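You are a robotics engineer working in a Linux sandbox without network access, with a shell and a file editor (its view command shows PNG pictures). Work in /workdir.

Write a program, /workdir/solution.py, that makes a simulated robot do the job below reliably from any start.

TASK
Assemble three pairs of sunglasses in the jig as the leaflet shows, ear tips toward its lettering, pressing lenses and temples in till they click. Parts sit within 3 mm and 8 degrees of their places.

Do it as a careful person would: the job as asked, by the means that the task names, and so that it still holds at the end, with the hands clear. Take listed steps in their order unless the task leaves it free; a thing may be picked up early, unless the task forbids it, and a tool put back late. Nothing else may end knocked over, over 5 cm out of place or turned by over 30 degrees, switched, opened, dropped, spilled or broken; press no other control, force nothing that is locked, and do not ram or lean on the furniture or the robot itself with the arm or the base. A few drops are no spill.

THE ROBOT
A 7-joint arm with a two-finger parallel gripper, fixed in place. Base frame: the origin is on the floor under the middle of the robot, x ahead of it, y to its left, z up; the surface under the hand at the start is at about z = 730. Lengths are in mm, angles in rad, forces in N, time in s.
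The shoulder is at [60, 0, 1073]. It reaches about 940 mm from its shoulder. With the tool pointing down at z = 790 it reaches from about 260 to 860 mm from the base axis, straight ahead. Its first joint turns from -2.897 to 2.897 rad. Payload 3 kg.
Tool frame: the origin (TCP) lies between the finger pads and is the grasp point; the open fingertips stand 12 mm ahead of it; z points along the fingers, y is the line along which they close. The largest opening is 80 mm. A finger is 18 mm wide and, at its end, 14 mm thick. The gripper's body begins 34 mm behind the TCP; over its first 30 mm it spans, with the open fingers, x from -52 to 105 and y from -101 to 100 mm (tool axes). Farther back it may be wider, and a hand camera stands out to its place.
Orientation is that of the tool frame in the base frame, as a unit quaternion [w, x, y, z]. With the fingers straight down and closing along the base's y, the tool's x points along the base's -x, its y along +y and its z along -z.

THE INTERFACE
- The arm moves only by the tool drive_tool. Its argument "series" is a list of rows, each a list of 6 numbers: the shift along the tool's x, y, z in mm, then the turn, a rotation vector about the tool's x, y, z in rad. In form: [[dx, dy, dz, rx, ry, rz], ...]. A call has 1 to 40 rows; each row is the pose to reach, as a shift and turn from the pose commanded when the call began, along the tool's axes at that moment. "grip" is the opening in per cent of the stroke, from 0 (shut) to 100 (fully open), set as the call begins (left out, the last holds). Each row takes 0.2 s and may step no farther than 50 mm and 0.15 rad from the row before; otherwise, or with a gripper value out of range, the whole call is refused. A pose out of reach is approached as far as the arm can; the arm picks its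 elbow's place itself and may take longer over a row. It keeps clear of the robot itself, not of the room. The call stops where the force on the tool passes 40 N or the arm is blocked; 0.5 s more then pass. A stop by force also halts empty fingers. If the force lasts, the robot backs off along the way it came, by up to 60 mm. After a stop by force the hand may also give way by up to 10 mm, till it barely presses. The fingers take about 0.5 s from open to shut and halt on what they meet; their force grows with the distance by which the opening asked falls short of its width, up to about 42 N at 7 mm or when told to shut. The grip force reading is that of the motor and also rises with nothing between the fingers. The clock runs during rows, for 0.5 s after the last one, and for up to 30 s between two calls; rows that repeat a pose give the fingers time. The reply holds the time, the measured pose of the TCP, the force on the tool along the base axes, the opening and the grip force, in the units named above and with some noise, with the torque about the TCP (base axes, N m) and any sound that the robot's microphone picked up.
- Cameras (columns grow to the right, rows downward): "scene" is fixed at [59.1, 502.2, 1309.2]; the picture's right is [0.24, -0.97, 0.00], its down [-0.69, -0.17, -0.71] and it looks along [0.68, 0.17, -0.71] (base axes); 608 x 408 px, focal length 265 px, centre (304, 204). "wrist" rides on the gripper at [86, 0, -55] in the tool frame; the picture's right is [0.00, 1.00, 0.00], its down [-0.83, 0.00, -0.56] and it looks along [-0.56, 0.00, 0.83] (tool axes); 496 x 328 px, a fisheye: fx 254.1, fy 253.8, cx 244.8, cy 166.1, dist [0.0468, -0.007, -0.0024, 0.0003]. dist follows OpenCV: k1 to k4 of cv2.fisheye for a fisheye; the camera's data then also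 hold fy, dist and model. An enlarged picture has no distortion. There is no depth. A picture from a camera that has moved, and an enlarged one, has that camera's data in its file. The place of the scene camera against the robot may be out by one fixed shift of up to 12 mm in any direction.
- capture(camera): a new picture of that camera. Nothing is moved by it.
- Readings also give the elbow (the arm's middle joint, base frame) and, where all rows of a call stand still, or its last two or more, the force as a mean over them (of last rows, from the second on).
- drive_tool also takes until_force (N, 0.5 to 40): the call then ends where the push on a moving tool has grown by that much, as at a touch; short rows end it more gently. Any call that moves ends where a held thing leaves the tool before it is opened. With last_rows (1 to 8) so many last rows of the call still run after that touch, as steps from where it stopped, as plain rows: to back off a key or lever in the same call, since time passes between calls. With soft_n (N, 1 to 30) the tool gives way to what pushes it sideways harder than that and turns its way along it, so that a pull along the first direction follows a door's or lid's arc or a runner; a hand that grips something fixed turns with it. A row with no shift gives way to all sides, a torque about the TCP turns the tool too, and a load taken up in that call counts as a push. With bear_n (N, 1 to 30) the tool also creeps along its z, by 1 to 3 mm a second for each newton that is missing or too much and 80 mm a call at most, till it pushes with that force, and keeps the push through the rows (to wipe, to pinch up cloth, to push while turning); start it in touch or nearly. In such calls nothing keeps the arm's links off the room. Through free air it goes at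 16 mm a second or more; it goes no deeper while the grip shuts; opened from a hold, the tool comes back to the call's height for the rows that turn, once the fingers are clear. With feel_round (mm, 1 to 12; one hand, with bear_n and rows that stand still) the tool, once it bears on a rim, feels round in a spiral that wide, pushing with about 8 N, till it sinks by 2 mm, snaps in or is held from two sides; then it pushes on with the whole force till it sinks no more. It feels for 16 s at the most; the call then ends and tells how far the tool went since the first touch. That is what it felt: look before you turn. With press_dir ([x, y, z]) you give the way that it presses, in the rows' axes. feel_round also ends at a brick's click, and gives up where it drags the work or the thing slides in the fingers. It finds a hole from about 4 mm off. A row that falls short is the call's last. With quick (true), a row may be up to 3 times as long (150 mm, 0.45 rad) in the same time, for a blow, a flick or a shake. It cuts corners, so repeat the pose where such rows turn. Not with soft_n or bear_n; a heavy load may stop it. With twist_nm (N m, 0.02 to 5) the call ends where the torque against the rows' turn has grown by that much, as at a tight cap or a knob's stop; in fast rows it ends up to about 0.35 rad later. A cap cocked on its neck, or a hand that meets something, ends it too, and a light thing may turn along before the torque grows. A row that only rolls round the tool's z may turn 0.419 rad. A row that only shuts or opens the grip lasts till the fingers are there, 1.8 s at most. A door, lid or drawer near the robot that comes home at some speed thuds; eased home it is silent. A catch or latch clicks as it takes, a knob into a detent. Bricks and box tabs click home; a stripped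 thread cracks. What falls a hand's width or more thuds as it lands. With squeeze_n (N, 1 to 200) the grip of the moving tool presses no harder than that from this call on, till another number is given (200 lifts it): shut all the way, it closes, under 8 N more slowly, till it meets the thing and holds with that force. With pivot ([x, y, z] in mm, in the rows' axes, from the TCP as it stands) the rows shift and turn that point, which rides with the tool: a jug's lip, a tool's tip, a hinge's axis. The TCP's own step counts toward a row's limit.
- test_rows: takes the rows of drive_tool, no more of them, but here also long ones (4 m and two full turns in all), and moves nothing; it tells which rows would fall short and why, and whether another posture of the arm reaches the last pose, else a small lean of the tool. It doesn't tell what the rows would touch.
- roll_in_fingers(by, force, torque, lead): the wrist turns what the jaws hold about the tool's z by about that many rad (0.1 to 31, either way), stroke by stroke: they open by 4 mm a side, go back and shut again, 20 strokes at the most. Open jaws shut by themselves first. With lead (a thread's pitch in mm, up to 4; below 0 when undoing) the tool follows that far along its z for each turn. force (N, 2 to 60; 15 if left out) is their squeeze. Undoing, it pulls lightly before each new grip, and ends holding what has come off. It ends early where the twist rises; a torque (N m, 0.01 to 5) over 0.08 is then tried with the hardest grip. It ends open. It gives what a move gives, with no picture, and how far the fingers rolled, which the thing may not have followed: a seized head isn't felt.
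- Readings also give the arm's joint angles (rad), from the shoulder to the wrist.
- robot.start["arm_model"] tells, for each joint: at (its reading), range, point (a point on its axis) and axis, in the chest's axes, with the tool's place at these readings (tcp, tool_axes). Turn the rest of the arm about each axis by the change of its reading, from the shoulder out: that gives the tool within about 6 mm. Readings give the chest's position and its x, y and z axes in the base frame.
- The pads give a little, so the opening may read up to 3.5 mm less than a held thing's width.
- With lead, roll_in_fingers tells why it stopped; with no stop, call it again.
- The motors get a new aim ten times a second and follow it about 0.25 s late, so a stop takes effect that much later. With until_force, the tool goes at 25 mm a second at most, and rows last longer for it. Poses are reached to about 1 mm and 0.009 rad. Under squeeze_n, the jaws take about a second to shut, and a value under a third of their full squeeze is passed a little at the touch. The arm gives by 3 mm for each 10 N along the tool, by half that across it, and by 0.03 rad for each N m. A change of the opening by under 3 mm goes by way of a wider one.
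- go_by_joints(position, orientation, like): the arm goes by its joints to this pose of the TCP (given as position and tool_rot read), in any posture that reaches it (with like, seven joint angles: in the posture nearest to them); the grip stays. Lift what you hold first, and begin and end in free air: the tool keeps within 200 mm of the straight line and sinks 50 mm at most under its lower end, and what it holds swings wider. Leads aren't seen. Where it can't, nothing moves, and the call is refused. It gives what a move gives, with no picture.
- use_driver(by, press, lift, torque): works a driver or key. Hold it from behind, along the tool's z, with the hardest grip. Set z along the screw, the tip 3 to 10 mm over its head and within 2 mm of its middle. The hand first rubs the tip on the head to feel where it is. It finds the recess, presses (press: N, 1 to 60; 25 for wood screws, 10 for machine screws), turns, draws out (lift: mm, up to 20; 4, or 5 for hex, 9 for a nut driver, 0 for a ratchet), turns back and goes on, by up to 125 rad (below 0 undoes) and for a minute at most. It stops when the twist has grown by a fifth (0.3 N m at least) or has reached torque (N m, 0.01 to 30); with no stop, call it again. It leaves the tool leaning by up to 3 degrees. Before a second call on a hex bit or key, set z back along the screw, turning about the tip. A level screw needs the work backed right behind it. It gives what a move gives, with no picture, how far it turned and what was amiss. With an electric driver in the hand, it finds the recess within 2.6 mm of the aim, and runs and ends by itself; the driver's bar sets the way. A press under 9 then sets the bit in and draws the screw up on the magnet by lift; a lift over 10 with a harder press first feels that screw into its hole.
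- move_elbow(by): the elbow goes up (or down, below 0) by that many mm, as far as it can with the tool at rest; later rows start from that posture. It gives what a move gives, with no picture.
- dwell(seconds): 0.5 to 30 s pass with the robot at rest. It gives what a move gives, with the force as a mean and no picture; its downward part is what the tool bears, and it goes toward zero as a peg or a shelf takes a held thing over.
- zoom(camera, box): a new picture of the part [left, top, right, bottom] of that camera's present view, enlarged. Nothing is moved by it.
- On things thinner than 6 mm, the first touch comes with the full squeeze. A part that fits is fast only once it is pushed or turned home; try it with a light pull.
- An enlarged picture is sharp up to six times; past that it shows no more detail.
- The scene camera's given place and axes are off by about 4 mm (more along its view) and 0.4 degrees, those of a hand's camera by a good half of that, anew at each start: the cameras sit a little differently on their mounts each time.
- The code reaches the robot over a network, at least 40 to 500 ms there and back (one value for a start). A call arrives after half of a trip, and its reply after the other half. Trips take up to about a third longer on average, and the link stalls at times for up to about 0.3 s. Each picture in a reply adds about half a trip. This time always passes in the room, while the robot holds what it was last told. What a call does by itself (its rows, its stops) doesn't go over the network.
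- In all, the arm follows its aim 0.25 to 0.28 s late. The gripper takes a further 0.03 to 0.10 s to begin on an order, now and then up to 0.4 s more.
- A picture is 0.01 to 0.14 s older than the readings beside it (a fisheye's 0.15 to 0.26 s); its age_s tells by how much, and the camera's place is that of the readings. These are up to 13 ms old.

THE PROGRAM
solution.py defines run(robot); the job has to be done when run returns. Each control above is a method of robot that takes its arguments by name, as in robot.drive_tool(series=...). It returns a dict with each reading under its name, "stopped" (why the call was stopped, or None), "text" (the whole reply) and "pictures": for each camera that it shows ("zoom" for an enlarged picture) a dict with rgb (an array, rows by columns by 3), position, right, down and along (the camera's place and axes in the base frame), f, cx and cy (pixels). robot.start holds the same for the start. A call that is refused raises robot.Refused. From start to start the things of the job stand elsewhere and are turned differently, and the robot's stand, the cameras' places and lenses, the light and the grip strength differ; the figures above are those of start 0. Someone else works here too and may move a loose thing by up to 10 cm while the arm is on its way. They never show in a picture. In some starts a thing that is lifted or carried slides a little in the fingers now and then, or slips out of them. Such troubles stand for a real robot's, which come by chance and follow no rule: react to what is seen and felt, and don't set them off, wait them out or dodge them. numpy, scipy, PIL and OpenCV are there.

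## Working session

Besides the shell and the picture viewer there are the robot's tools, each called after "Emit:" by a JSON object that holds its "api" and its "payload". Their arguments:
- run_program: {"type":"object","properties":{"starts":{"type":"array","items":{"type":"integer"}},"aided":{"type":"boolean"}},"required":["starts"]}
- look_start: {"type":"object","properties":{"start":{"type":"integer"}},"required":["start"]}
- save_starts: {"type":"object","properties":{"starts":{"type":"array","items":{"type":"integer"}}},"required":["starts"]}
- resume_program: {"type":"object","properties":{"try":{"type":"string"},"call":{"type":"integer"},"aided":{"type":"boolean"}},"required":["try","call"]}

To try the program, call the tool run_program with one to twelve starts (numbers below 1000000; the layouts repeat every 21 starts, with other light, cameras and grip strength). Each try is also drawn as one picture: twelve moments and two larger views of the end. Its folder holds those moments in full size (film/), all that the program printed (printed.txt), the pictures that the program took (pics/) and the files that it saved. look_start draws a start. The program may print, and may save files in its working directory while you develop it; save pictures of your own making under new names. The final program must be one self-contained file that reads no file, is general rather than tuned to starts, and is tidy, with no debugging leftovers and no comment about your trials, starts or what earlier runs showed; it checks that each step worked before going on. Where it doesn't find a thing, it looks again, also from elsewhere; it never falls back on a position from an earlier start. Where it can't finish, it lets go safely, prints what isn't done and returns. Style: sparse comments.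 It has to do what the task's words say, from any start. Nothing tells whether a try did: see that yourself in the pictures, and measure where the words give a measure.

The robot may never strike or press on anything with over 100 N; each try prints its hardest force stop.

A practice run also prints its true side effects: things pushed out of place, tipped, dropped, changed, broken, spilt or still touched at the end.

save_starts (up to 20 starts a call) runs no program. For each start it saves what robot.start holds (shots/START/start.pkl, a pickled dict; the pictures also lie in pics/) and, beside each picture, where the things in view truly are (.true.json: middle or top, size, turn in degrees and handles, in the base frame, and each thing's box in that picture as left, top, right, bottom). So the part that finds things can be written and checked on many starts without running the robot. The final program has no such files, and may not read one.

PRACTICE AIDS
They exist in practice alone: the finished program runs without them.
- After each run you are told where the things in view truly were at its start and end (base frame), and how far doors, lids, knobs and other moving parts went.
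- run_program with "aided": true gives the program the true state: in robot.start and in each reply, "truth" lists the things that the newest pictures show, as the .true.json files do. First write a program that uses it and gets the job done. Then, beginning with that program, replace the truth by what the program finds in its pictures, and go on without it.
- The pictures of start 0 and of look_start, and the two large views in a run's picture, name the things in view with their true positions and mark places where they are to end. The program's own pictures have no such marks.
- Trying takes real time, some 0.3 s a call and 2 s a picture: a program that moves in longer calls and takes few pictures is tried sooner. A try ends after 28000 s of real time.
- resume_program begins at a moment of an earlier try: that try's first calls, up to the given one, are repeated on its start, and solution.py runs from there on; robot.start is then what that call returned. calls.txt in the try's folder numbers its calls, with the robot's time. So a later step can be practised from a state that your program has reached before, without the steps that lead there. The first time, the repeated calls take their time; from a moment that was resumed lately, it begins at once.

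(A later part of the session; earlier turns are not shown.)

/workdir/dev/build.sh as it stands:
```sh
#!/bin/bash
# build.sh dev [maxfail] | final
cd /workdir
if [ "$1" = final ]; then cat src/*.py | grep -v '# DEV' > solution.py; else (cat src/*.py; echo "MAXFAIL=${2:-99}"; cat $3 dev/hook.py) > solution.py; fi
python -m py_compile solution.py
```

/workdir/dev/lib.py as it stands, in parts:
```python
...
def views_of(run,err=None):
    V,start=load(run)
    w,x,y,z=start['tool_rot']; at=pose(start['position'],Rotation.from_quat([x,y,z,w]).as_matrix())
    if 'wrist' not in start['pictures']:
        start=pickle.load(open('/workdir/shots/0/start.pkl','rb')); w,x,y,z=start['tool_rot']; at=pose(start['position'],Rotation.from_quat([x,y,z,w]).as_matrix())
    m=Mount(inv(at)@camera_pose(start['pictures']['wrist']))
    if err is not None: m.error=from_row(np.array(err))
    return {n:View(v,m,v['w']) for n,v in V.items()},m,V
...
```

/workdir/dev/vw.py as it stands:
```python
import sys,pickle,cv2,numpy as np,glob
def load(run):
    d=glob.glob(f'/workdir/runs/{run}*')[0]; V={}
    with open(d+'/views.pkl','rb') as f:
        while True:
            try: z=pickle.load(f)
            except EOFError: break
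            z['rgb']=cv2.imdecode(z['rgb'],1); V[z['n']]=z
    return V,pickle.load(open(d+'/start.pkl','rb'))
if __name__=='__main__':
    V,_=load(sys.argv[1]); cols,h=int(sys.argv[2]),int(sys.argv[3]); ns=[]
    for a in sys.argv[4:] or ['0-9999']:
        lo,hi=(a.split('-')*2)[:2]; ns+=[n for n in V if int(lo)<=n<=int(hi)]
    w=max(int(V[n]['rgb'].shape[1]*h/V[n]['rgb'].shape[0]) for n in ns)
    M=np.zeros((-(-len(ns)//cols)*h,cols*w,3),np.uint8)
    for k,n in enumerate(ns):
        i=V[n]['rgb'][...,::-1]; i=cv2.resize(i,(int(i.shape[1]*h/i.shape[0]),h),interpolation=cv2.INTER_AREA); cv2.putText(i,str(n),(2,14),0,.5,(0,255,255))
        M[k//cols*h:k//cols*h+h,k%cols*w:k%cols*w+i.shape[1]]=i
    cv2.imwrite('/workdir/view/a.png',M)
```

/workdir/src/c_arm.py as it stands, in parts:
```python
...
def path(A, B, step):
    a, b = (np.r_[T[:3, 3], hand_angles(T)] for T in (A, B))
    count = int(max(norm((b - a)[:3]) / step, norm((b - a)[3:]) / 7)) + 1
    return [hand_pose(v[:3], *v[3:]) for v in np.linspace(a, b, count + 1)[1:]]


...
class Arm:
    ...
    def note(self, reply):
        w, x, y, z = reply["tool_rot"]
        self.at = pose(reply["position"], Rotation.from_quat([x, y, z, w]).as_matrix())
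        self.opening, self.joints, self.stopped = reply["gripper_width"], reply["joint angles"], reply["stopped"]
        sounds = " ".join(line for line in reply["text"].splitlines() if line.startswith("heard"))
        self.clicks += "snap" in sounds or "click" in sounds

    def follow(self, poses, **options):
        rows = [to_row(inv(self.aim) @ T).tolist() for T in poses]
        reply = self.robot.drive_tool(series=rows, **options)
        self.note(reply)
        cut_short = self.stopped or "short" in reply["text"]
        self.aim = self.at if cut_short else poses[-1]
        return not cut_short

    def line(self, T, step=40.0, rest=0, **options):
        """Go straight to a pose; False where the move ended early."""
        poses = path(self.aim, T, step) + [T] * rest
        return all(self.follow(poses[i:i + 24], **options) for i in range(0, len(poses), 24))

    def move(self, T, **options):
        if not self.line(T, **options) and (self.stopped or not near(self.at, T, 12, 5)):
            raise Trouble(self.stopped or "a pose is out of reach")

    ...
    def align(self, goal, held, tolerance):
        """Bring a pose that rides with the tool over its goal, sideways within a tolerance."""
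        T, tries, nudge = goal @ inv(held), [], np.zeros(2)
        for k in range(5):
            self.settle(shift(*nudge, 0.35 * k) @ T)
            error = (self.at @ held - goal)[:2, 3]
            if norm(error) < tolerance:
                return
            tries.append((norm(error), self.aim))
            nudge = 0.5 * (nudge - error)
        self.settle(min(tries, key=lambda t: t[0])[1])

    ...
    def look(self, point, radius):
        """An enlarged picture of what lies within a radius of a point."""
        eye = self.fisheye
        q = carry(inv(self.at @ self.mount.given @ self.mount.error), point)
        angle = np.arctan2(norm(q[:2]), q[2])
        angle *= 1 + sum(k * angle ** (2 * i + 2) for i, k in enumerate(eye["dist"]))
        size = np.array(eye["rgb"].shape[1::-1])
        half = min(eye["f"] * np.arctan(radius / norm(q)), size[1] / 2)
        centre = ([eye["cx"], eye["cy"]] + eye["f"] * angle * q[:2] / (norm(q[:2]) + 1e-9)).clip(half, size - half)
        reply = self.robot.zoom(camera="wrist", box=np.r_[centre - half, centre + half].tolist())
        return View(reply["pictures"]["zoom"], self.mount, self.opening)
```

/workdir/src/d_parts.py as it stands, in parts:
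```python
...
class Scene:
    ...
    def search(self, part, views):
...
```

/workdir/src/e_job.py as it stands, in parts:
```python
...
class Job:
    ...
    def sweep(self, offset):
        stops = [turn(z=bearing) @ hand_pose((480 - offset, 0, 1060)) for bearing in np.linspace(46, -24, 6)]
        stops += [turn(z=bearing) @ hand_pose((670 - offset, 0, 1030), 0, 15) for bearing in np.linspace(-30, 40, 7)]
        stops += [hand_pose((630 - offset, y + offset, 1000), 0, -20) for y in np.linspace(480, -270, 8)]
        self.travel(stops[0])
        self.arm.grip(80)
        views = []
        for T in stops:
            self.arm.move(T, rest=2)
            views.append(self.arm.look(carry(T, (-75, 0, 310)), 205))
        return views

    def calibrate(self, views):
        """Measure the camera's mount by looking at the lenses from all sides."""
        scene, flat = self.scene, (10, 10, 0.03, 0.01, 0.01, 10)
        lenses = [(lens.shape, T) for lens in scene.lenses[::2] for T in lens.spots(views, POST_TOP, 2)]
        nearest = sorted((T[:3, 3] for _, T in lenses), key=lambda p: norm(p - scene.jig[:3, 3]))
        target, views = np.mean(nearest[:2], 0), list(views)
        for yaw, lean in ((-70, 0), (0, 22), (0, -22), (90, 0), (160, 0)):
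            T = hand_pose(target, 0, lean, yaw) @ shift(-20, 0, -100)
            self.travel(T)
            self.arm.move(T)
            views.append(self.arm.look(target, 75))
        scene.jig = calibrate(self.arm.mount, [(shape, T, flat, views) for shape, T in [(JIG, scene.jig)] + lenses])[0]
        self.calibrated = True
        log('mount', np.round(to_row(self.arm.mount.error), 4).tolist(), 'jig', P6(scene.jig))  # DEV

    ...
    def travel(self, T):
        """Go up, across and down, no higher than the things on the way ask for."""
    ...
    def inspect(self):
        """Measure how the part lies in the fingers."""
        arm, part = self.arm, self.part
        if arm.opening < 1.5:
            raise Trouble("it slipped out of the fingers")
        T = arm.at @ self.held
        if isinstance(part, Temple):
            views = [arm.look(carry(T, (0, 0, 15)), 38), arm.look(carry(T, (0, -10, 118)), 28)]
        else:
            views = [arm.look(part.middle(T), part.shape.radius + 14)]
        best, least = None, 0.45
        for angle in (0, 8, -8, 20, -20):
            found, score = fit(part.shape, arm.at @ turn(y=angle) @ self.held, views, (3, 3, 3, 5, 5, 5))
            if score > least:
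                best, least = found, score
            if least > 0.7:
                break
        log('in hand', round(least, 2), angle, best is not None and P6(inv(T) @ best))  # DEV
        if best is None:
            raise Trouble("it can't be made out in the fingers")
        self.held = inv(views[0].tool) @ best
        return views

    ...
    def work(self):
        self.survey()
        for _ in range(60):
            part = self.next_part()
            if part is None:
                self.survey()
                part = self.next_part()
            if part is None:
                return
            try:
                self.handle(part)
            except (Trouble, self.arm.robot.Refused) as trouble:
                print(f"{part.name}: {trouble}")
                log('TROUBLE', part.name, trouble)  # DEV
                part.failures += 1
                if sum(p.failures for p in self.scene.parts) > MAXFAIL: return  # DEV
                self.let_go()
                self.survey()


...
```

Emit:
{"api": "run_program", "payload": {"starts": [0,7], "aided": true}}

```text
start 0: the program ran to its end; ended at 829 s after 608 calls; force stops 0; side effects: none; picture: runs/013_start0/film.png
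truly, at the start (base frame, mm): black frame front middle [680.0, 454.0, 748.0], turned 130.0 degrees; red frame front middle [701.0, 49.0, 750.0], turned 162.0 degrees; blue frame front middle [453.0, 415.0, 736.0], turned -48.0 degrees; square sun lens middle [573.0, 346.0, 754.0], turned -89.0 degrees; square sun lens middle [575.0, 106.0, 754.0], turned -89.0 degrees; round sun lens middle [572.0, 426.0, 754.0], turned -89.0 degrees; round sun lens middle [574.0, 186.0, 754.0], turned -89.0 degrees; oval sun lens middle [574.0, 266.0, 754.0], turned -89.0 degrees; oval sun lens middle [576.0, 26.0, 754.0], turned -89.0 degrees; black temple middle [823.0, 255.0, 804.0], turned -90.0 degrees; black temple middle [823.0, 75.0, 804.0], turned -90.0 degrees; red temple middle [823.0, 375.0, 804.0], turned -90.0 degrees; red temple middle [823.0, 135.0, 804.0], turned -90.0 degrees; blue temple middle [823.0, 315.0, 804.0], turned -90.0 degrees; blue temple middle [823.0, 195.0, 804.0], turned -90.0 degrees; lens board middle [574.0, 226.0, 741.0], turned -89.0 degrees
truly, at the end (base frame, mm): black frame front middle [659.0, 406.0, 748.0], turned -90.0 degrees; red frame front middle [659.0, 226.0, 748.0], turned -90.0 degrees; blue frame front middle [660.0, 45.0, 748.0], turned -90.0 degrees; square sun lens middle [659.0, 440.0, 746.0], turned -90.0 degrees; square sun lens middle [659.0, 371.0, 746.0], turned -90.0 degrees; round sun lens middle [659.0, 260.0, 746.0], turned -88.0 degrees; round sun lens middle [659.0, 191.0, 746.0], turned -90.0 degrees; oval sun lens middle [660.0, 80.0, 746.0], turned -89.0 degrees; oval sun lens middle [660.0, 11.0, 746.0], turned -90.0 degrees; black temple middle [658.0, 337.0, 817.0], turned -90.0 degrees; black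 temple middle [658.0, 474.0, 817.0], turned -90.0 degrees; red temple middle [658.0, 294.0, 817.0], turned -90.0 degrees; red temple middle [658.0, 157.0, 817.0], turned -90.0 degrees; blue temple middle [658.0, 114.0, 817.0], turned -90.0 degrees; blue temple middle [658.0, -23.0, 817.0], turned -90.0 degrees; pink bottle middle [620.0, -180.0, 768.0], turned -81.0 degrees
blue frame front: stopped in row 1: the held thing left the tool; the commanded pose is now the measured one
blue frame front: stopped in row 11: the held thing left the tool; the commanded pose is now the measured one
All three pairs are assembled.

start 7: the program ran to its end; ended at 731 s after 563 calls; force stops 0; side effects: none; picture: runs/013_start7/film.png
truly, at the start (base frame, mm): black frame front middle [748.0, 79.0, 750.0], turned -103.0 degrees; red frame front middle [661.0, -145.0, 748.0], turned -121.0 degrees; blue frame front middle [743.0, 287.0, 748.0], turned -111.0 degrees; square sun lens middle [513.0, 209.0, 754.0], turned -87.0 degrees; square sun lens middle [528.0, -30.0, 754.0], turned -87.0 degrees; round sun lens middle [508.0, 289.0, 754.0], turned -87.0 degrees; round sun lens middle [523.0, 49.0, 754.0], turned -87.0 degrees; oval sun lens middle [518.0, 129.0, 754.0], turned -87.0 degrees; oval sun lens middle [533.0, -110.0, 754.0], turned -87.0 degrees; black temple middle [826.0, 52.0, 804.0], turned -89.0 degrees; black temple middle [829.0, -128.0, 804.0], turned -89.0 degrees; red temple middle [824.0, 172.0, 804.0], turned -89.0 degrees; red temple middle [828.0, -68.0, 804.0], turned -89.0 degrees; blue temple middle [825.0, 112.0, 804.0], turned -89.0 degrees; blue temple middle [827.0, -8.0, 804.0], turned -89.0 degrees; lens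 board middle [521.0, 89.0, 741.0], turned -87.0 degrees
truly, at the end (base frame, mm): black frame front middle [659.0, 206.0, 748.0], turned -90.0 degrees; red frame front middle [660.0, 26.0, 748.0], turned -90.0 degrees; blue frame front middle [660.0, -155.0, 748.0], turned -90.0 degrees; square sun lens middle [659.0, 240.0, 746.0], turned -90.0 degrees; square sun lens middle [659.0, 171.0, 746.0], turned -90.0 degrees; round sun lens middle [660.0, -9.0, 746.0], turned -93.0 degrees; round sun lens middle [660.0, 60.0, 746.0], turned -87.0 degrees; oval sun lens middle [660.0, -189.0, 746.0], turned -90.0 degrees; oval sun lens middle [660.0, -120.0, 746.0], turned -90.0 degrees; black temple middle [658.0, 137.0, 817.0], turned -90.0 degrees; black temple middle [658.0, 274.0, 817.0], turned -90.0 degrees; red temple middle [658.0, 94.0, 817.0], turned -91.0 degrees; red temple middle [658.0, -43.0, 817.0], turned -90.0 degrees; blue temple middle [658.0, -86.0, 817.0], turned -91.0 degrees; blue temple middle [658.0, -223.0, 817.0], turned -90.0 degrees; purple bottle middle [680.0, -315.0, 768.0], turned -74.0 degrees
grey lens: stopped in row 12: the held thing left the tool; the commanded pose is now the measured one
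All three pairs are assembled.
```

```bash
cd /workdir; cp -r src /tmp/src_v1; grep "^#" runs/013_start0/trace.txt | grep -v confirm | tr -d '[](),' | cut -c3-120 | awk 'NR<=1 || NR>16' | head -120
```

```text
mount -1.0125 0.9576 3.2897 0.0008 -0.0015 0.0027 jig 653.49 225.02 741.98 -89.96 0.0 -0.0
plan red frame front 0.15 0.   0.0 0.0 12.9 90.0 0.0 -180.0 -0. -0. 72. 659.69 225.03 741.98 -89.96 0.0 -0.0 True
before pick 0.89 1.12 0.4 -0.05 -0.02 0.2 0.12
in hand 0.89 0 0.15 0.08 -0.3 -0.06 0.01 -0.62
in hand 0.9 0 1.29 -0.39 -0.2 -0.04 -0.04 -0.29
pins 0.56 0.15 0.0 0.0 -0.0 -0.0 0.0
down -0.44 0.06 -0.29 0.11 0.33 -0.18
laid 0.84 0.65 -0.2 -0.51 0.1 -0.17 0.58
frame 0.78 0.65 0.04 -0.0 0.01 0.0 0.0
plan black frame front 1.58 0.   -68.7 9.0 17.8 -0.0 0.0 180.0  -0.   1. -50. 413.43 304.84 729.99 135.04 -0.0 -0.0 Fa
before pick 0.83 0.8 0.53 -0.01 -0.06 -0.08 -0.02
in hand 0.98 0 -0.8 -0.35 -0.05 -0.03 0.31 -0.05
plan black frame front 0.2 0.  0.0 0.0 12.9 90.0 0.0 -180.0  0.  0. 45. 659.56 405.03 741.99 -89.96 0.0 -0.0 True
before pick 0.85 0.16 0.12 -0.05 -0.04 0.05 0.37
in hand 0.92 0 -0.01 -0.08 -0.25 0.07 -0.04 -0.39
in hand 0.86 0 1.18 -0.38 -0.36 -0.07 -0.11 0.08
pins 0.56 0.36 0.0 0.0 -0.0 -0.0 0.0
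down -0.71 -0.01 -0.68 0.13 0.11 0.17
laid 0.85 0.31 -0.47 -0.28 0.11 -0.11 0.59
frame 0.79 0.34 -0.36 -0.0 0.03 0.0 0.0
plan blue frame front 1.52 0.   68.7 9.0 17.8 180.0 0.0 180.0  -1.   1. -48. 413.37 384.84 729.99 -44.96 0.0 0.0 False
before pick 0.92 0.05 -0.7 0.0 0.0 -0.28 0.13
in hand 0.53 -20 0.56 0.19 -20.16 -0.82 -8.84 1.4
TROUBLE blue frame front stopped in row 1: the held thing left the tool; the commanded pose is now the measured one
search blue frame front 0.8 453.19 413.56 729.35 -48.33 0.08 -1.4
plan blue frame front 1.17 1.01 0.0 0.0 12.9 -90.0 0.0 180.0 -1.  1. 42. 659.82 45.03 741.98 -89.96 0.0 -0.0 True
before pick 0.84 -0.03 -0.4 0.02 0.0 -0.06 0.31
in hand 0.91 0 -0.34 -0.21 1.04 -0.16 -0.1 1.25
TROUBLE blue frame front stopped in row 11: the held thing left the tool; the commanded pose is now the measured one
search blue frame front 0.86 527.1 216.93 729.98 -88.28 0.06 -1.26
plan blue frame front 0.09 0.18 0.0 0.0 12.9 -90.0 0.0 180.0 0. 1. 2. 659.82 45.03 741.98 -89.96 0.0 -0.0 True
before pick 0.86 -0.09 -0.53 -0.03 0.09 0.05 0.01
in hand 0.93 0 0.53 -0.47 -0.27 -0.0 -0.23 1.35
in hand 0.9 0 -0.26 -0.03 -0.16 0.07 0.09 -0.13
pins 0.33 0.07 0.0 0.0 -0.0 0.0 0.0
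down 0.26 0.79 -0.82 -0.08 0.27 -0.09
laid 0.96 -0.25 0.41 -0.59 -0.18 -0.03 -0.62
frame 0.93 -0.28 0.02 -0.0 -0.04 0.0 -0.0
plan green lens 0.07 0.   0.0 0.0 13.2 180.0 0.0 180.0  0. -0. 91. 659.24 369.82 743.99 90.07 -0.0 0.0 True
before pick 0.99 -0.24 0.58 -0.05 -0.53 0.48 0.09
in hand 1.0 0 0.43 -0.2 -0.12 0.07 -0.28 0.62
in hand 0.99 0 -0.6 1.05 -0.9 0.04 0.1 0.1
frame 0.71 0.07 0.31 -0.0 0.03 -0.0 0.0
down 0.15 0.04 2.45 -0.19 0.13 -0.08
laid 0.93 0.83 0.66 0.59 -0.26 -2.08 0.75
pressed -0.45 -0.24 -0.31 0.0 0.08 0.08 1
plan green lens 0.03 0.   0.0 0.0 13.2 180.0 0.0 180.0 -0. -1. 90. 659.45 438.75 743.99 90.1 -0.0 0.0 True
before pick 1.0 -0.17 0.36 -0.04 0.51 0.06 0.3
in hand 1.0 0 0.25 0.41 -0.49 0.09 -0.38 0.41
in hand 0.97 0 -0.33 0.86 -0.74 -0.09 0.09 0.08
frame 0.86 -0.6 0.41 -0.0 -0.03 -0.0 -0.0
down 0.24 0.12 2.17 0.21 0.03 0.02
laid 0.89 0.67 0.95 0.62 0.28 -1.19 0.37
pressed -0.55 -0.33 -0.41 -0.0 0.08 -0.08 1
plan grey lens 0.05 0.   0.0 0.0 13.2 180.0 0.0 180.0 -0. -1. 90. 659.7 258.72 743.98 90.05 -0.0 0.0 True
before pick 0.96 -0.2 0.15 -0.04 -0.53 0.16 0.54
in hand 0.99 0 0.71 -0.01 -0.84 -1.06 -0.62 0.87
in hand 0.95 0 -0.08 0.94 -0.21 -0.72 -0.05 -0.09
frame 0.92 -0.01 0.08 -0.0 -0.0 -0.0 -0.0
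down -0.14 -0.34 1.79 -0.12 0.01 -0.03
laid 0.97 -0.55 0.59 1.21 2.1 -1.16 0.36
pressed 0.35 -0.71 -0.52 0.0 0.0 0.0 1
plan grey lens 0.02 0.   0.0 0.0 13.2 180.0 0.0 180.0 -0. -1. 91. 659.85 189.73 743.98 90.05 -0.0 0.0 True
before pick 0.98 0.0 0.42 -0.03 0.3 0.01 0.55
in hand 0.99 0 -0.2 -0.31 -0.2 0.06 -0.51 0.17
in hand 0.96 0 -0.45 1.01 -0.24 0.2 0.05 0.1
frame 0.8 -0.31 0.33 -0.0 -0.04 -0.0 0.0
down 0.48 -0.13 2.14 0.33 -0.23 0.17
laid 0.94 -0.54 0.49 2.12 1.12 -1.19 -0.88
pressed 0.34 -0.44 -0.32 -0.0 0.0 0.16 1
plan orange lens 0.02 0.   0.0 0.0 13.2 -0.0 0.0 180.0  -1.  -1. -90. 659.84 10.74 743.98 90.01 -0.0 0.0 True
before pick 1.0 0.1 0.31 -0.03 -0.13 -0.35 0.04
in hand 1.0 0 0.18 0.31 -0.41 0.08 0.08 0.85
in hand 1.0 0 -0.54 -0.39 -0.03 0.26 -0.04 0.19
frame 0.85 -0.14 0.22 -0.0 -0.05 0.0 -0.0
down -0.11 0.04 2.73 -0.0 0.09 0.21
laid 0.96 0.04 0.74 0.99 -0.76 1.5 -0.23
pressed -0.17 0.77 -0.32 -0.0 0.0 0.0 1
plan orange lens 0.05 0.   0.0 0.0 13.2 180.0 0.0 180.0 -0. -0. 90. 660.08 79.88 743.98 89.96 -0.0 0.0 True
before pick 0.97 -0.08 0.36 -0.02 -0.21 0.09 0.01
in hand 1.0 0 0.08 0.21 0.4 0.03 -0.35 0.51
in hand 1.0 0 -0.12 0.68 -0.32 -0.16 0.17 0.08
frame 0.87 0.64 0.26 -0.0 0.03 -0.0 0.0
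down -0.46 -0.33 2.81 0.08 0.12 0.19
laid 0.99 -0.36 0.98 1.81 0.42 -0.01 -0.08
pressed 0.04 -0.57 -0.42 0.0 0.0 0.16 1
plan red temple 0.31 0.   0.0 -9.0 120.0 -90.0 20.0 180.0  -0. -21.   0. 669.13 293.24 747.98 -89.99 -0.0 -0.0 True
before pick 0.98 -0.12 0.03 0.01 0.03 0.09 -0.08
in hand 1.0 0 -0.08 0.43 0.71 0.55 0.1 0.71
in hand 1.0 0 -0.55 0.08 0.05 -0.14 0.22 -0.54
in hand 1.0 0 -0.41 -0.37 -0.61 -0.12 0.07 0.22
frame 0.79 -0.35 -0.58 -0.0 -0.02 0.0 -0.0
down -0.31 0.18 5.71 0.09 0.19 -0.12
in hand 1.0 0 0.06 0.07 0.04 -0.11 -0.06 -0.03
frame 0.8 0.29 0.28 0.0 0.0 0.0 0.0
down -0.17 -0.2 0.41 0.01 0.13 -0.18
pressed 0.01 0.1 0.63 0.0 -0.11 0.0 1
plan blue temple 0.26 0.   0.0 -9.0 120.0 -90.0 15.0 -180.0   0. -16.   0. 669.34 113.43 747.98 -90.02 0.0 -0.0 True
before pick 0.96 -0.27 -0.02 -0.01 -0.01 0.01 0.05
in hand 0.99 0 0.24 0.6 1.31 -0.02 -0.05 0.4
in hand 0.99 0 -0.32 0.24 -0.69 -0.19 0.04 -0.27
in hand 0.99 0 -0.24 0.2 -0.18 0.05 -0.1 -0.25
frame 0.82 0.19 -0.26 -0.0 -0.0 -0.0 -0.0
down 0.12 0.02 -0.35 0.09 0.04 0.09
pressed 0.09 -0.0 0.34 -0.0 0.0 0.0 1
plan black temple 0.24 0.   0.0 -9.0 120.0 -90.0 15.0 -180.0   0. -17.   0. 669.0 336.16 747.99 -89.93 0.0 -0.0 True
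before pick 0.91 0.06 0.0 -0.0 -0.04 -0.02 0.0
in hand 0.98 0 -0.2 1.05 0.43 0.03 0.34 0.24
in hand 0.99 0 -0.02 0.07 -0.33 -0.01 -0.17 -0.26
in hand 0.99 0 -0.15 -0.67 -0.91 0.13 -0.26 -0.32
frame 0.81 -0.8 -0.27 -0.0 0.0 -0.0 -0.0
down -0.4 0.39 0.16 0.23 -0.2 0.2
pressed -0.21 -0.4 0.72 -0.0 0.11 -0.0 1
plan blue temple 0.26 0.   0.0 -9.0 120.0 -90.0 15.0 -180.0  -0. -17.   0. 669.03 -24.16 747.98 -90.02 0.0 -0.0 True
before pick 0.95 -0.03 0.0 0.0 0.01 0.08 -0.01
in hand 1.0 0 0.27 0.92 0.49 -0.01 -0.11 0.5
in hand 1.0 0 -0.33 0.35 -1.75 0.02 -0.09 -0.75
in hand 1.0 0 -0.5 -0.34 -0.13 -0.11 0.08 -0.34
frame 0.79 -0.18 -0.36 -0.0 0.02 -0.0 -0.0
down 0.06 0.38 0.04 -0.0 0.19 0.11
```

```bash
cd /workdir && for s in 0 7; do grep -B5 "TROUBLE" runs/013_start$s/trace.txt | tr -d "[](),'" | cut -c1-150; done; tail -16 runs/013_start7/trace.txt | tr -d '[](),' | cut -c3-100
```

```text
126 drive -0.0 0.0 -0.0 1 {grip: 0.0 squeeze_n: 25} -> 505.8 369.6 747.2 F 0.2 1.0 0.0 w 10.6 22.3 t 208.3 
127 drive -0.0 -0.5 -25.0 4 {soft_n: 30} -> 505.4 369.3 771.9 F 0.4 -0.3 -0.4 w 5.5 0.2 t 209.8 
128 zoom
# in hand 0.53 -20 0.56 0.19 -20.16 -0.82 -8.84 1.4
129 drive -0.0 -0.4 -17.1 1  -> 505.6 369.2 772.5 F -0.7 -1.0 0.8 w 0.0 32.5 t 211.2 stopped in row 1: the held thing left the too
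# TROUBLE blue frame front stopped in row 1: the held thing left the tool; the commanded pose is now the measured one
--
183 drive 0.5 0.0 -25.0 4 {soft_n: 30} -> 452.6 413.2 766.9 F 0.2 0.4 -0.1 w 26.5 24.1 t 290.6 
184 zoom
# in hand 0.91 0 -0.34 -0.21 1.04 -0.16 -0.1 1.25
185 drive 0.4 0.0 -21.4 1  -> 453.7 413.1 787.6 F 0.7 0.2 -0.3 w 26.5 24.2 t 292.1 
186 drive 90.1 -412.4 1.5 15  -> 576.5 190.8 787.1 F 1.2 -3.5 -0.5 w 10.7 0.1 t 294.9 stopped in row 11: the held thing left the to
# TROUBLE blue frame front stopped in row 11: the held thing left the tool; the commanded pose is now the measured one
204 drive 0.0 -0.0 0.0 1 {grip: 0.0 squeeze_n: 18} -> 509.2 289.1 765.8 F -0.3 0.2 -0.4 w 45.5 15.6 t 289.5 
205 drive 0.1 -0.1 -25.0 4 {soft_n: 30} -> 508.5 288.7 790.4 F -0.4 0.9 0.4 w 45.5 15.9 t 291.1 
206 zoom
# in hand 1.0 0 0.32 -0.94 -0.3 -0.22 -0.28 -0.19
207 drive 298.0 -152.3 1.7 12  -> 661.3 -10.0 790.5 F -0.6 -0.7 -0.8 w 22.2 0.0 t 295.1 stopped in row 12: the held thing left the to
# TROUBLE grey lens stopped in row 12: the held thing left the tool; the commanded pose is now the measured one
confirm black frame front True 0.79 -0.75 0.29 -0.2 -0.0 -0.15 -0.31
confirm red frame front True 0.88 -0.06 0.16 0.08 0.05 -0.01 -0.36
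confirm blue frame front True 0.9 0.14 -0.12 -0.24 -0.21 -0.12 0.12
confirm green lens True 0.59 1.18 0.19 1.22 -0.77 0.97 -4.09
confirm green lens True 0.58 1.02 0.3 0.65 1.16 1.72 -5.87
confirm grey lens True 0.84 1.39 0.75 0.97 0.13 0.56 0.14
confirm grey lens True 0.84 1.67 0.51 0.82 -0.05 -0.39 -0.11
confirm orange lens True 0.92 0.38 -0.18 0.18 0.03 -0.74 1.37
confirm orange lens True 0.93 0.18 0.17 0.58 -0.02 -0.69 1.04
confirm black temple True 0.92 -0.16 -0.73 -0.78 0.17 0.04 0.1
confirm black temple True 0.95 -0.55 0.22 -0.95 0.21 -0.02 0.12
confirm red temple True 0.88 -0.14 0.55 -0.83 0.06 -0.06 0.24
confirm red temple True 0.94 -0.36 -0.19 -0.72 -0.1 -0.07 0.23
confirm blue temple True 0.9 0.15 0.24 -0.81 -0.47 -0.1 0.12
confirm blue temple True 0.93 0.08 -0.13 -0.83 0.17 -0.06 0.2
cpu 71.548270784 wall 861.0551817417145
```

```bash
cd /workdir && cat > dev/t6.py <<'EOF'
exec(open('/workdir/dev/lib.py').read())
import re
for st in (0,7):
    V,m,raw=views_of(f'013_start{st}')
    last=None; D={}
    for l in open(f'runs/013_start{st}/trace.txt'):
        if l[0]=='#': continue
        n,k=l.split()[:2]
        if k=='zoom':
            D.setdefault(last[0],[]).append(V[int(n)].tool[:3,3]-last[1]); last=('zoom2',V[int(n)].tool[:3,3])
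        else: last=(k,np.array(eval(re.search(r'-> (\[.*?\])',l)[1])))
    for k,d in D.items(): print(st,k,len(d),np.round(np.mean(d,0),2),np.round(np.std(d,0),2))
    print({k:v for k,v in raw[max(raw)].items() if k not in('rgb','truth')})
EOF
python dev/t6.py; sed -n '/plan green/,/plan grey/p' runs/013_start0/trace.txt | head -36 | tr -d "[](),'" | cut -c1-130; grep -A7 "plan.*temple" <(grep "^#" runs/013_start7/trace.txt) | grep "in hand\|down" | tr -d '[](),' | cut -c3-70
```

```text
0 drive 141 [-0.24  0.2  -0.15] [0.35 0.31 0.24]
0 go_by 16 [-0.35 -0.1  -0.31] [0.43 0.55 0.31]
0 zoom2 25 [ 0.02 -0.    0.06] [0.06 0.08 0.09]
{'position': array([ 530.2, -269.3, 1026.3]), 'right': array([-6.0e-04,  1.0e+00, -2.6e-03]), 'down': array([0.5824, 0.0024, 0.8128]), 'along': array([ 0.8128, -0.0011, -0.5824]), 'f': 419.8, 'cx': 245.3, 'cy': 350.2, 'age_s': 0.192, 'n': 608, 'w': 80.1}
7 drive 115 [-0.05  0.12  0.09] [0.26 0.24 0.23]
7 go_by 17 [-0.06  0.06 -0.07] [0.24 0.32 0.22]
7 zoom2 26 [0.   0.   0.02] [0.08 0.05 0.09]
{'position': array([ 529.8, -270.5, 1025.1]), 'right': array([-0.0031,  1.    ,  0.001 ]), 'down': array([0.5856, 0.001 , 0.8106]), 'along': array([ 0.8106,  0.0031, -0.5856]), 'f': 422.3, 'cx': 246.3, 'cy': 351.8, 'age_s': 0.18, 'n': 563, 'w': 79.4}
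# plan green lens 0.07 0.   0.0 0.0 13.2 180.0 0.0 180.0  0. -0. 91. 659.24 369.82 743.99 90.07 -0.0 0.0 True
252 drive 0.0 -0.0 0.0 1 {grip: 65.0 squeeze_n: 200} -> 661.5 46.1 798.1 F -0.3 -0.3 0.9 w 51.9 0.1 t 386.8 
253 drive 0.2 -0.0 -11.9 1  -> 660.5 46.9 810.9 F -0.2 -0.5 -0.1 w 51.9 0.1 t 387.7 
254 drive 85.9 59.8 1.7 14  -> 575.5 106.2 810.7 F -0.7 -0.2 0.8 w 51.9 0.0 t 391.3 
255 zoom
# before pick 0.99 -0.24 0.58 -0.05 -0.53 0.48 0.09
256 go_by 574.6 105.7 779.4  -> 574.5 105.8 779.2 F 0.0 -0.4 0.0 w 51.9 0.1 t 392.8 
257 drive -0.0 0.0 14.0 9 {until_force: 4 soft_n: 30} -> 574.8 105.7 765.3 F -0.2 0.6 -0.2 w 51.9 0.1 t 395.4 
258 drive 0.0 -0.0 0.0 1 {grip: 0.0 squeeze_n: 18} -> 574.8 105.8 765.4 F 0.1 0.4 -0.3 w 39.9 16.2 t 397.1 
259 drive 0.1 -0.1 -25.0 4 {soft_n: 30} -> 574.4 105.2 790.4 F 0.2 -0.3 -0.3 w 39.9 16.0 t 398.6 
260 zoom
# in hand 1.0 0 0.43 -0.2 -0.12 0.07 -0.28 0.62
261 drive -263.5 -86.0 -0.6 10  -> 658.1 366.9 790.2 F 0.2 -0.1 1.0 w 39.9 16.3 t 402.0 
262 drive -0.0 0.1 5.4 1  -> 658.8 367.3 784.6 F 1.1 -0.1 0.1 w 39.9 15.6 t 402.9 
263 go_by 658.4 369.8 771.0  -> 658.8 370.2 771.4 F -0.1 -0.4 0.3 w 39.9 16.0 t 403.9 
264 zoom
# in hand 0.99 0 -0.6 1.05 -0.9 0.04 0.1 0.1
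265 zoom
# frame 0.71 0.07 0.31 -0.0 0.03 -0.0 0.0
266 go_by 658.8 369.8 762.0  -> 658.6 370.7 761.7 F -0.5 1.0 -0.4 w 39.9 15.9 t 405.5 
267 go_by 658.8 369.4 762.3  -> 659.2 369.1 762.9 F -0.6 -0.7 0.2 w 39.9 16.1 t 406.5 
268 go_by 658.6 370.0 762.7  -> 658.8 370.0 762.7 F -0.5 -1.3 0.8 w 39.9 16.0 t 407.5 
269 drive 0.1 -0.1 6.7 9 {until_force: 3 soft_n: 30} -> 658.7 370.0 759.4 F 0.7 -0.4 0.4 w 39.9 16.2 t 409.4 stopped in row 6: the
# down 0.15 0.04 2.45 -0.19 0.13 -0.08
270 drive 0.0 0.0 -0.0 1 {grip: 61.1 squeeze_n: 200} -> 658.7 370.0 759.3 F 0.1 -0.2 -0.3 w 48.6 0.0 t 410.5 
271 drive 0.0 0.0 -45.0 4 {soft_n: 30} -> 657.9 370.2 803.9 F -0.1 -0.5 0.7 w 48.6 0.0 t 412.1 
272 zoom
# laid 0.93 0.83 0.66 0.59 -0.26 -2.08 0.75
273 drive 0.0 0.0 0.0 1 {grip: 0.0 squeeze_n: 200} -> 658.0 370.5 803.9 F 0.1 0.4 0.0 w 0.0 30.7 t 413.8 
274 go_by 659.6 369.8 766.3  -> 660.2 370.2 766.8 F 0.2 -0.2 -0.1 w 0.0 30.9 t 414.9 
275 drive 0.0 0.0 9.7 10 {until_force: 8 soft_n: 30} -> 659.8 370.2 760.6 F -0.8 -0.2 0.9 w 0.0 30.5 t 417.8 heard: snap stopped i
# pressed -0.45 -0.24 -0.31 0.0 0.08 0.08 1
276 drive 0.5 0.2 -29.7 3 {soft_n: 30} -> 659.4 370.0 789.8 F 0.7 0.1 -0.3 w 0.0 30.7 t 419.1 
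# plan green lens 0.03 0.   0.0 0.0 13.2 180.0 0.0 180.0 -0. -1. 90. 659.45 438.75 743.99 90.1 -0.0 0.0 True
277 drive 0.0 0.0 0.0 1 {grip: 65.0 squeeze_n: 200} -> 659.5 370.1 789.9 F -0.7 -1.2 -0.1 w 52.1 0.0 t 420.7 
278 drive 0.0 0.0 -20.1 1  -> 659.6 369.1 810.4 F 0.7 -0.1 0.3 w 52.1 0.2 t 421.6 
in hand 1.0 0 1.18 1.45 0.84 -0.15 -0.36 0.15
in hand 1.0 0 -0.67 0.39 -0.41 -0.18 0.34 -0.76
in hand 1.0 0 -0.22 -0.27 -0.48 -0.08 0.05 -0.27
down -0.26 0.26 0.14 -0.25 0.25 -0.21
in hand 1.0 0 -0.11 -0.05 0.67 -0.41 0.2 0.67
in hand 0.99 0 0.1 -0.13 -0.38 0.36 -0.23 -1.08
in hand 0.99 0 -0.21 -0.17 -0.07 -0.06 0.05 -0.19
down -0.24 -0.52 5.69 -0.09 0.06 -0.24
in hand 0.99 0 0.14 -0.06 0.01 -0.05 0.01 0.17
in hand 1.0 0 -0.35 0.67 1.7 -0.0 -0.01 0.43
in hand 1.0 0 -0.16 -0.35 -0.19 -0.03 0.03 -0.31
in hand 1.0 0 -0.44 -0.01 -0.22 0.08 0.06 -0.34
down -0.09 0.45 0.07 0.21 0.03 0.19
in hand 1.0 0 -0.59 0.2 0.42 -0.35 0.22 0.38
in hand 1.0 0 0.14 0.24 -0.65 0.24 -0.18 -0.61
in hand 1.0 0 -0.22 -0.26 0.12 -0.03 0.0 -0.14
down 0.48 0.1 0.08 -0.03 -0.07 -0.0
in hand 1.0 0 0.24 0.57 0.9 -0.42 -0.08 0.53
in hand 1.0 0 -0.37 0.2 -0.58 0.18 0.14 -0.73
in hand 1.0 0 0.15 -0.27 -0.15 0.07 -0.1 -0.36
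down 0.49 -0.18 5.22 -0.17 -0.17 0.04
in hand 0.99 0 -0.35 -0.17 0.13 -0.07 0.06 -0.16
in hand 0.98 0 0.14 0.2 -0.39 -0.32 -0.34 0.16
in hand 1.0 0 -0.81 -0.43 0.36 -0.11 0.36 0.15
in hand 1.0 0 0.49 -0.36 -0.44 -0.13 0.19 -0.09
down -0.56 0.53 0.51 0.11 -0.02 0.19
```

```bash
cd /workdir && python - <<'EOF'
s=open('src/c_arm.py').read()
s=s.replace('''        self.clicks += "snap" in sounds or "click" in sounds
''','''        self.clicks += "snap" in sounds or "click" in sounds
        self.still = False

    def rest(self):
        if not self.still:
            self.note(self.robot.dwell(seconds=0.5))
            self.still = True
''')
s=s.replace('''            error = (self.at @ held''','''            self.rest()
            error = (self.at @ held''')
s=s.replace('''        eye = self.fisheye
''','''        self.rest()
        eye = self.fisheye
''')
s=s.replace("step=40.0, rest=0, ","step=40.0, ").replace("path(self.aim, T, step) + [T] * rest","path(self.aim, T, step)")
open('src/c_arm.py','w').write(s)
s=open('src/e_job.py').read()
s=s.replace("self.arm.move(T, rest=2)","self.arm.move(T)").replace('''            self.travel(T)
            self.arm.move(T)
''','''            self.travel(T)
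''').replace("inv(views[0].tool) @ best","inv(arm.at) @ best")
s=s.replace('''print(f"{part.name}: {trouble}")''','''print(f"{part.name}: {str(trouble).split(';')[0]}")''')
open('src/e_job.py','w').write(s)
EOF
dev/build.sh dev 6
```

```text
(no output)
```

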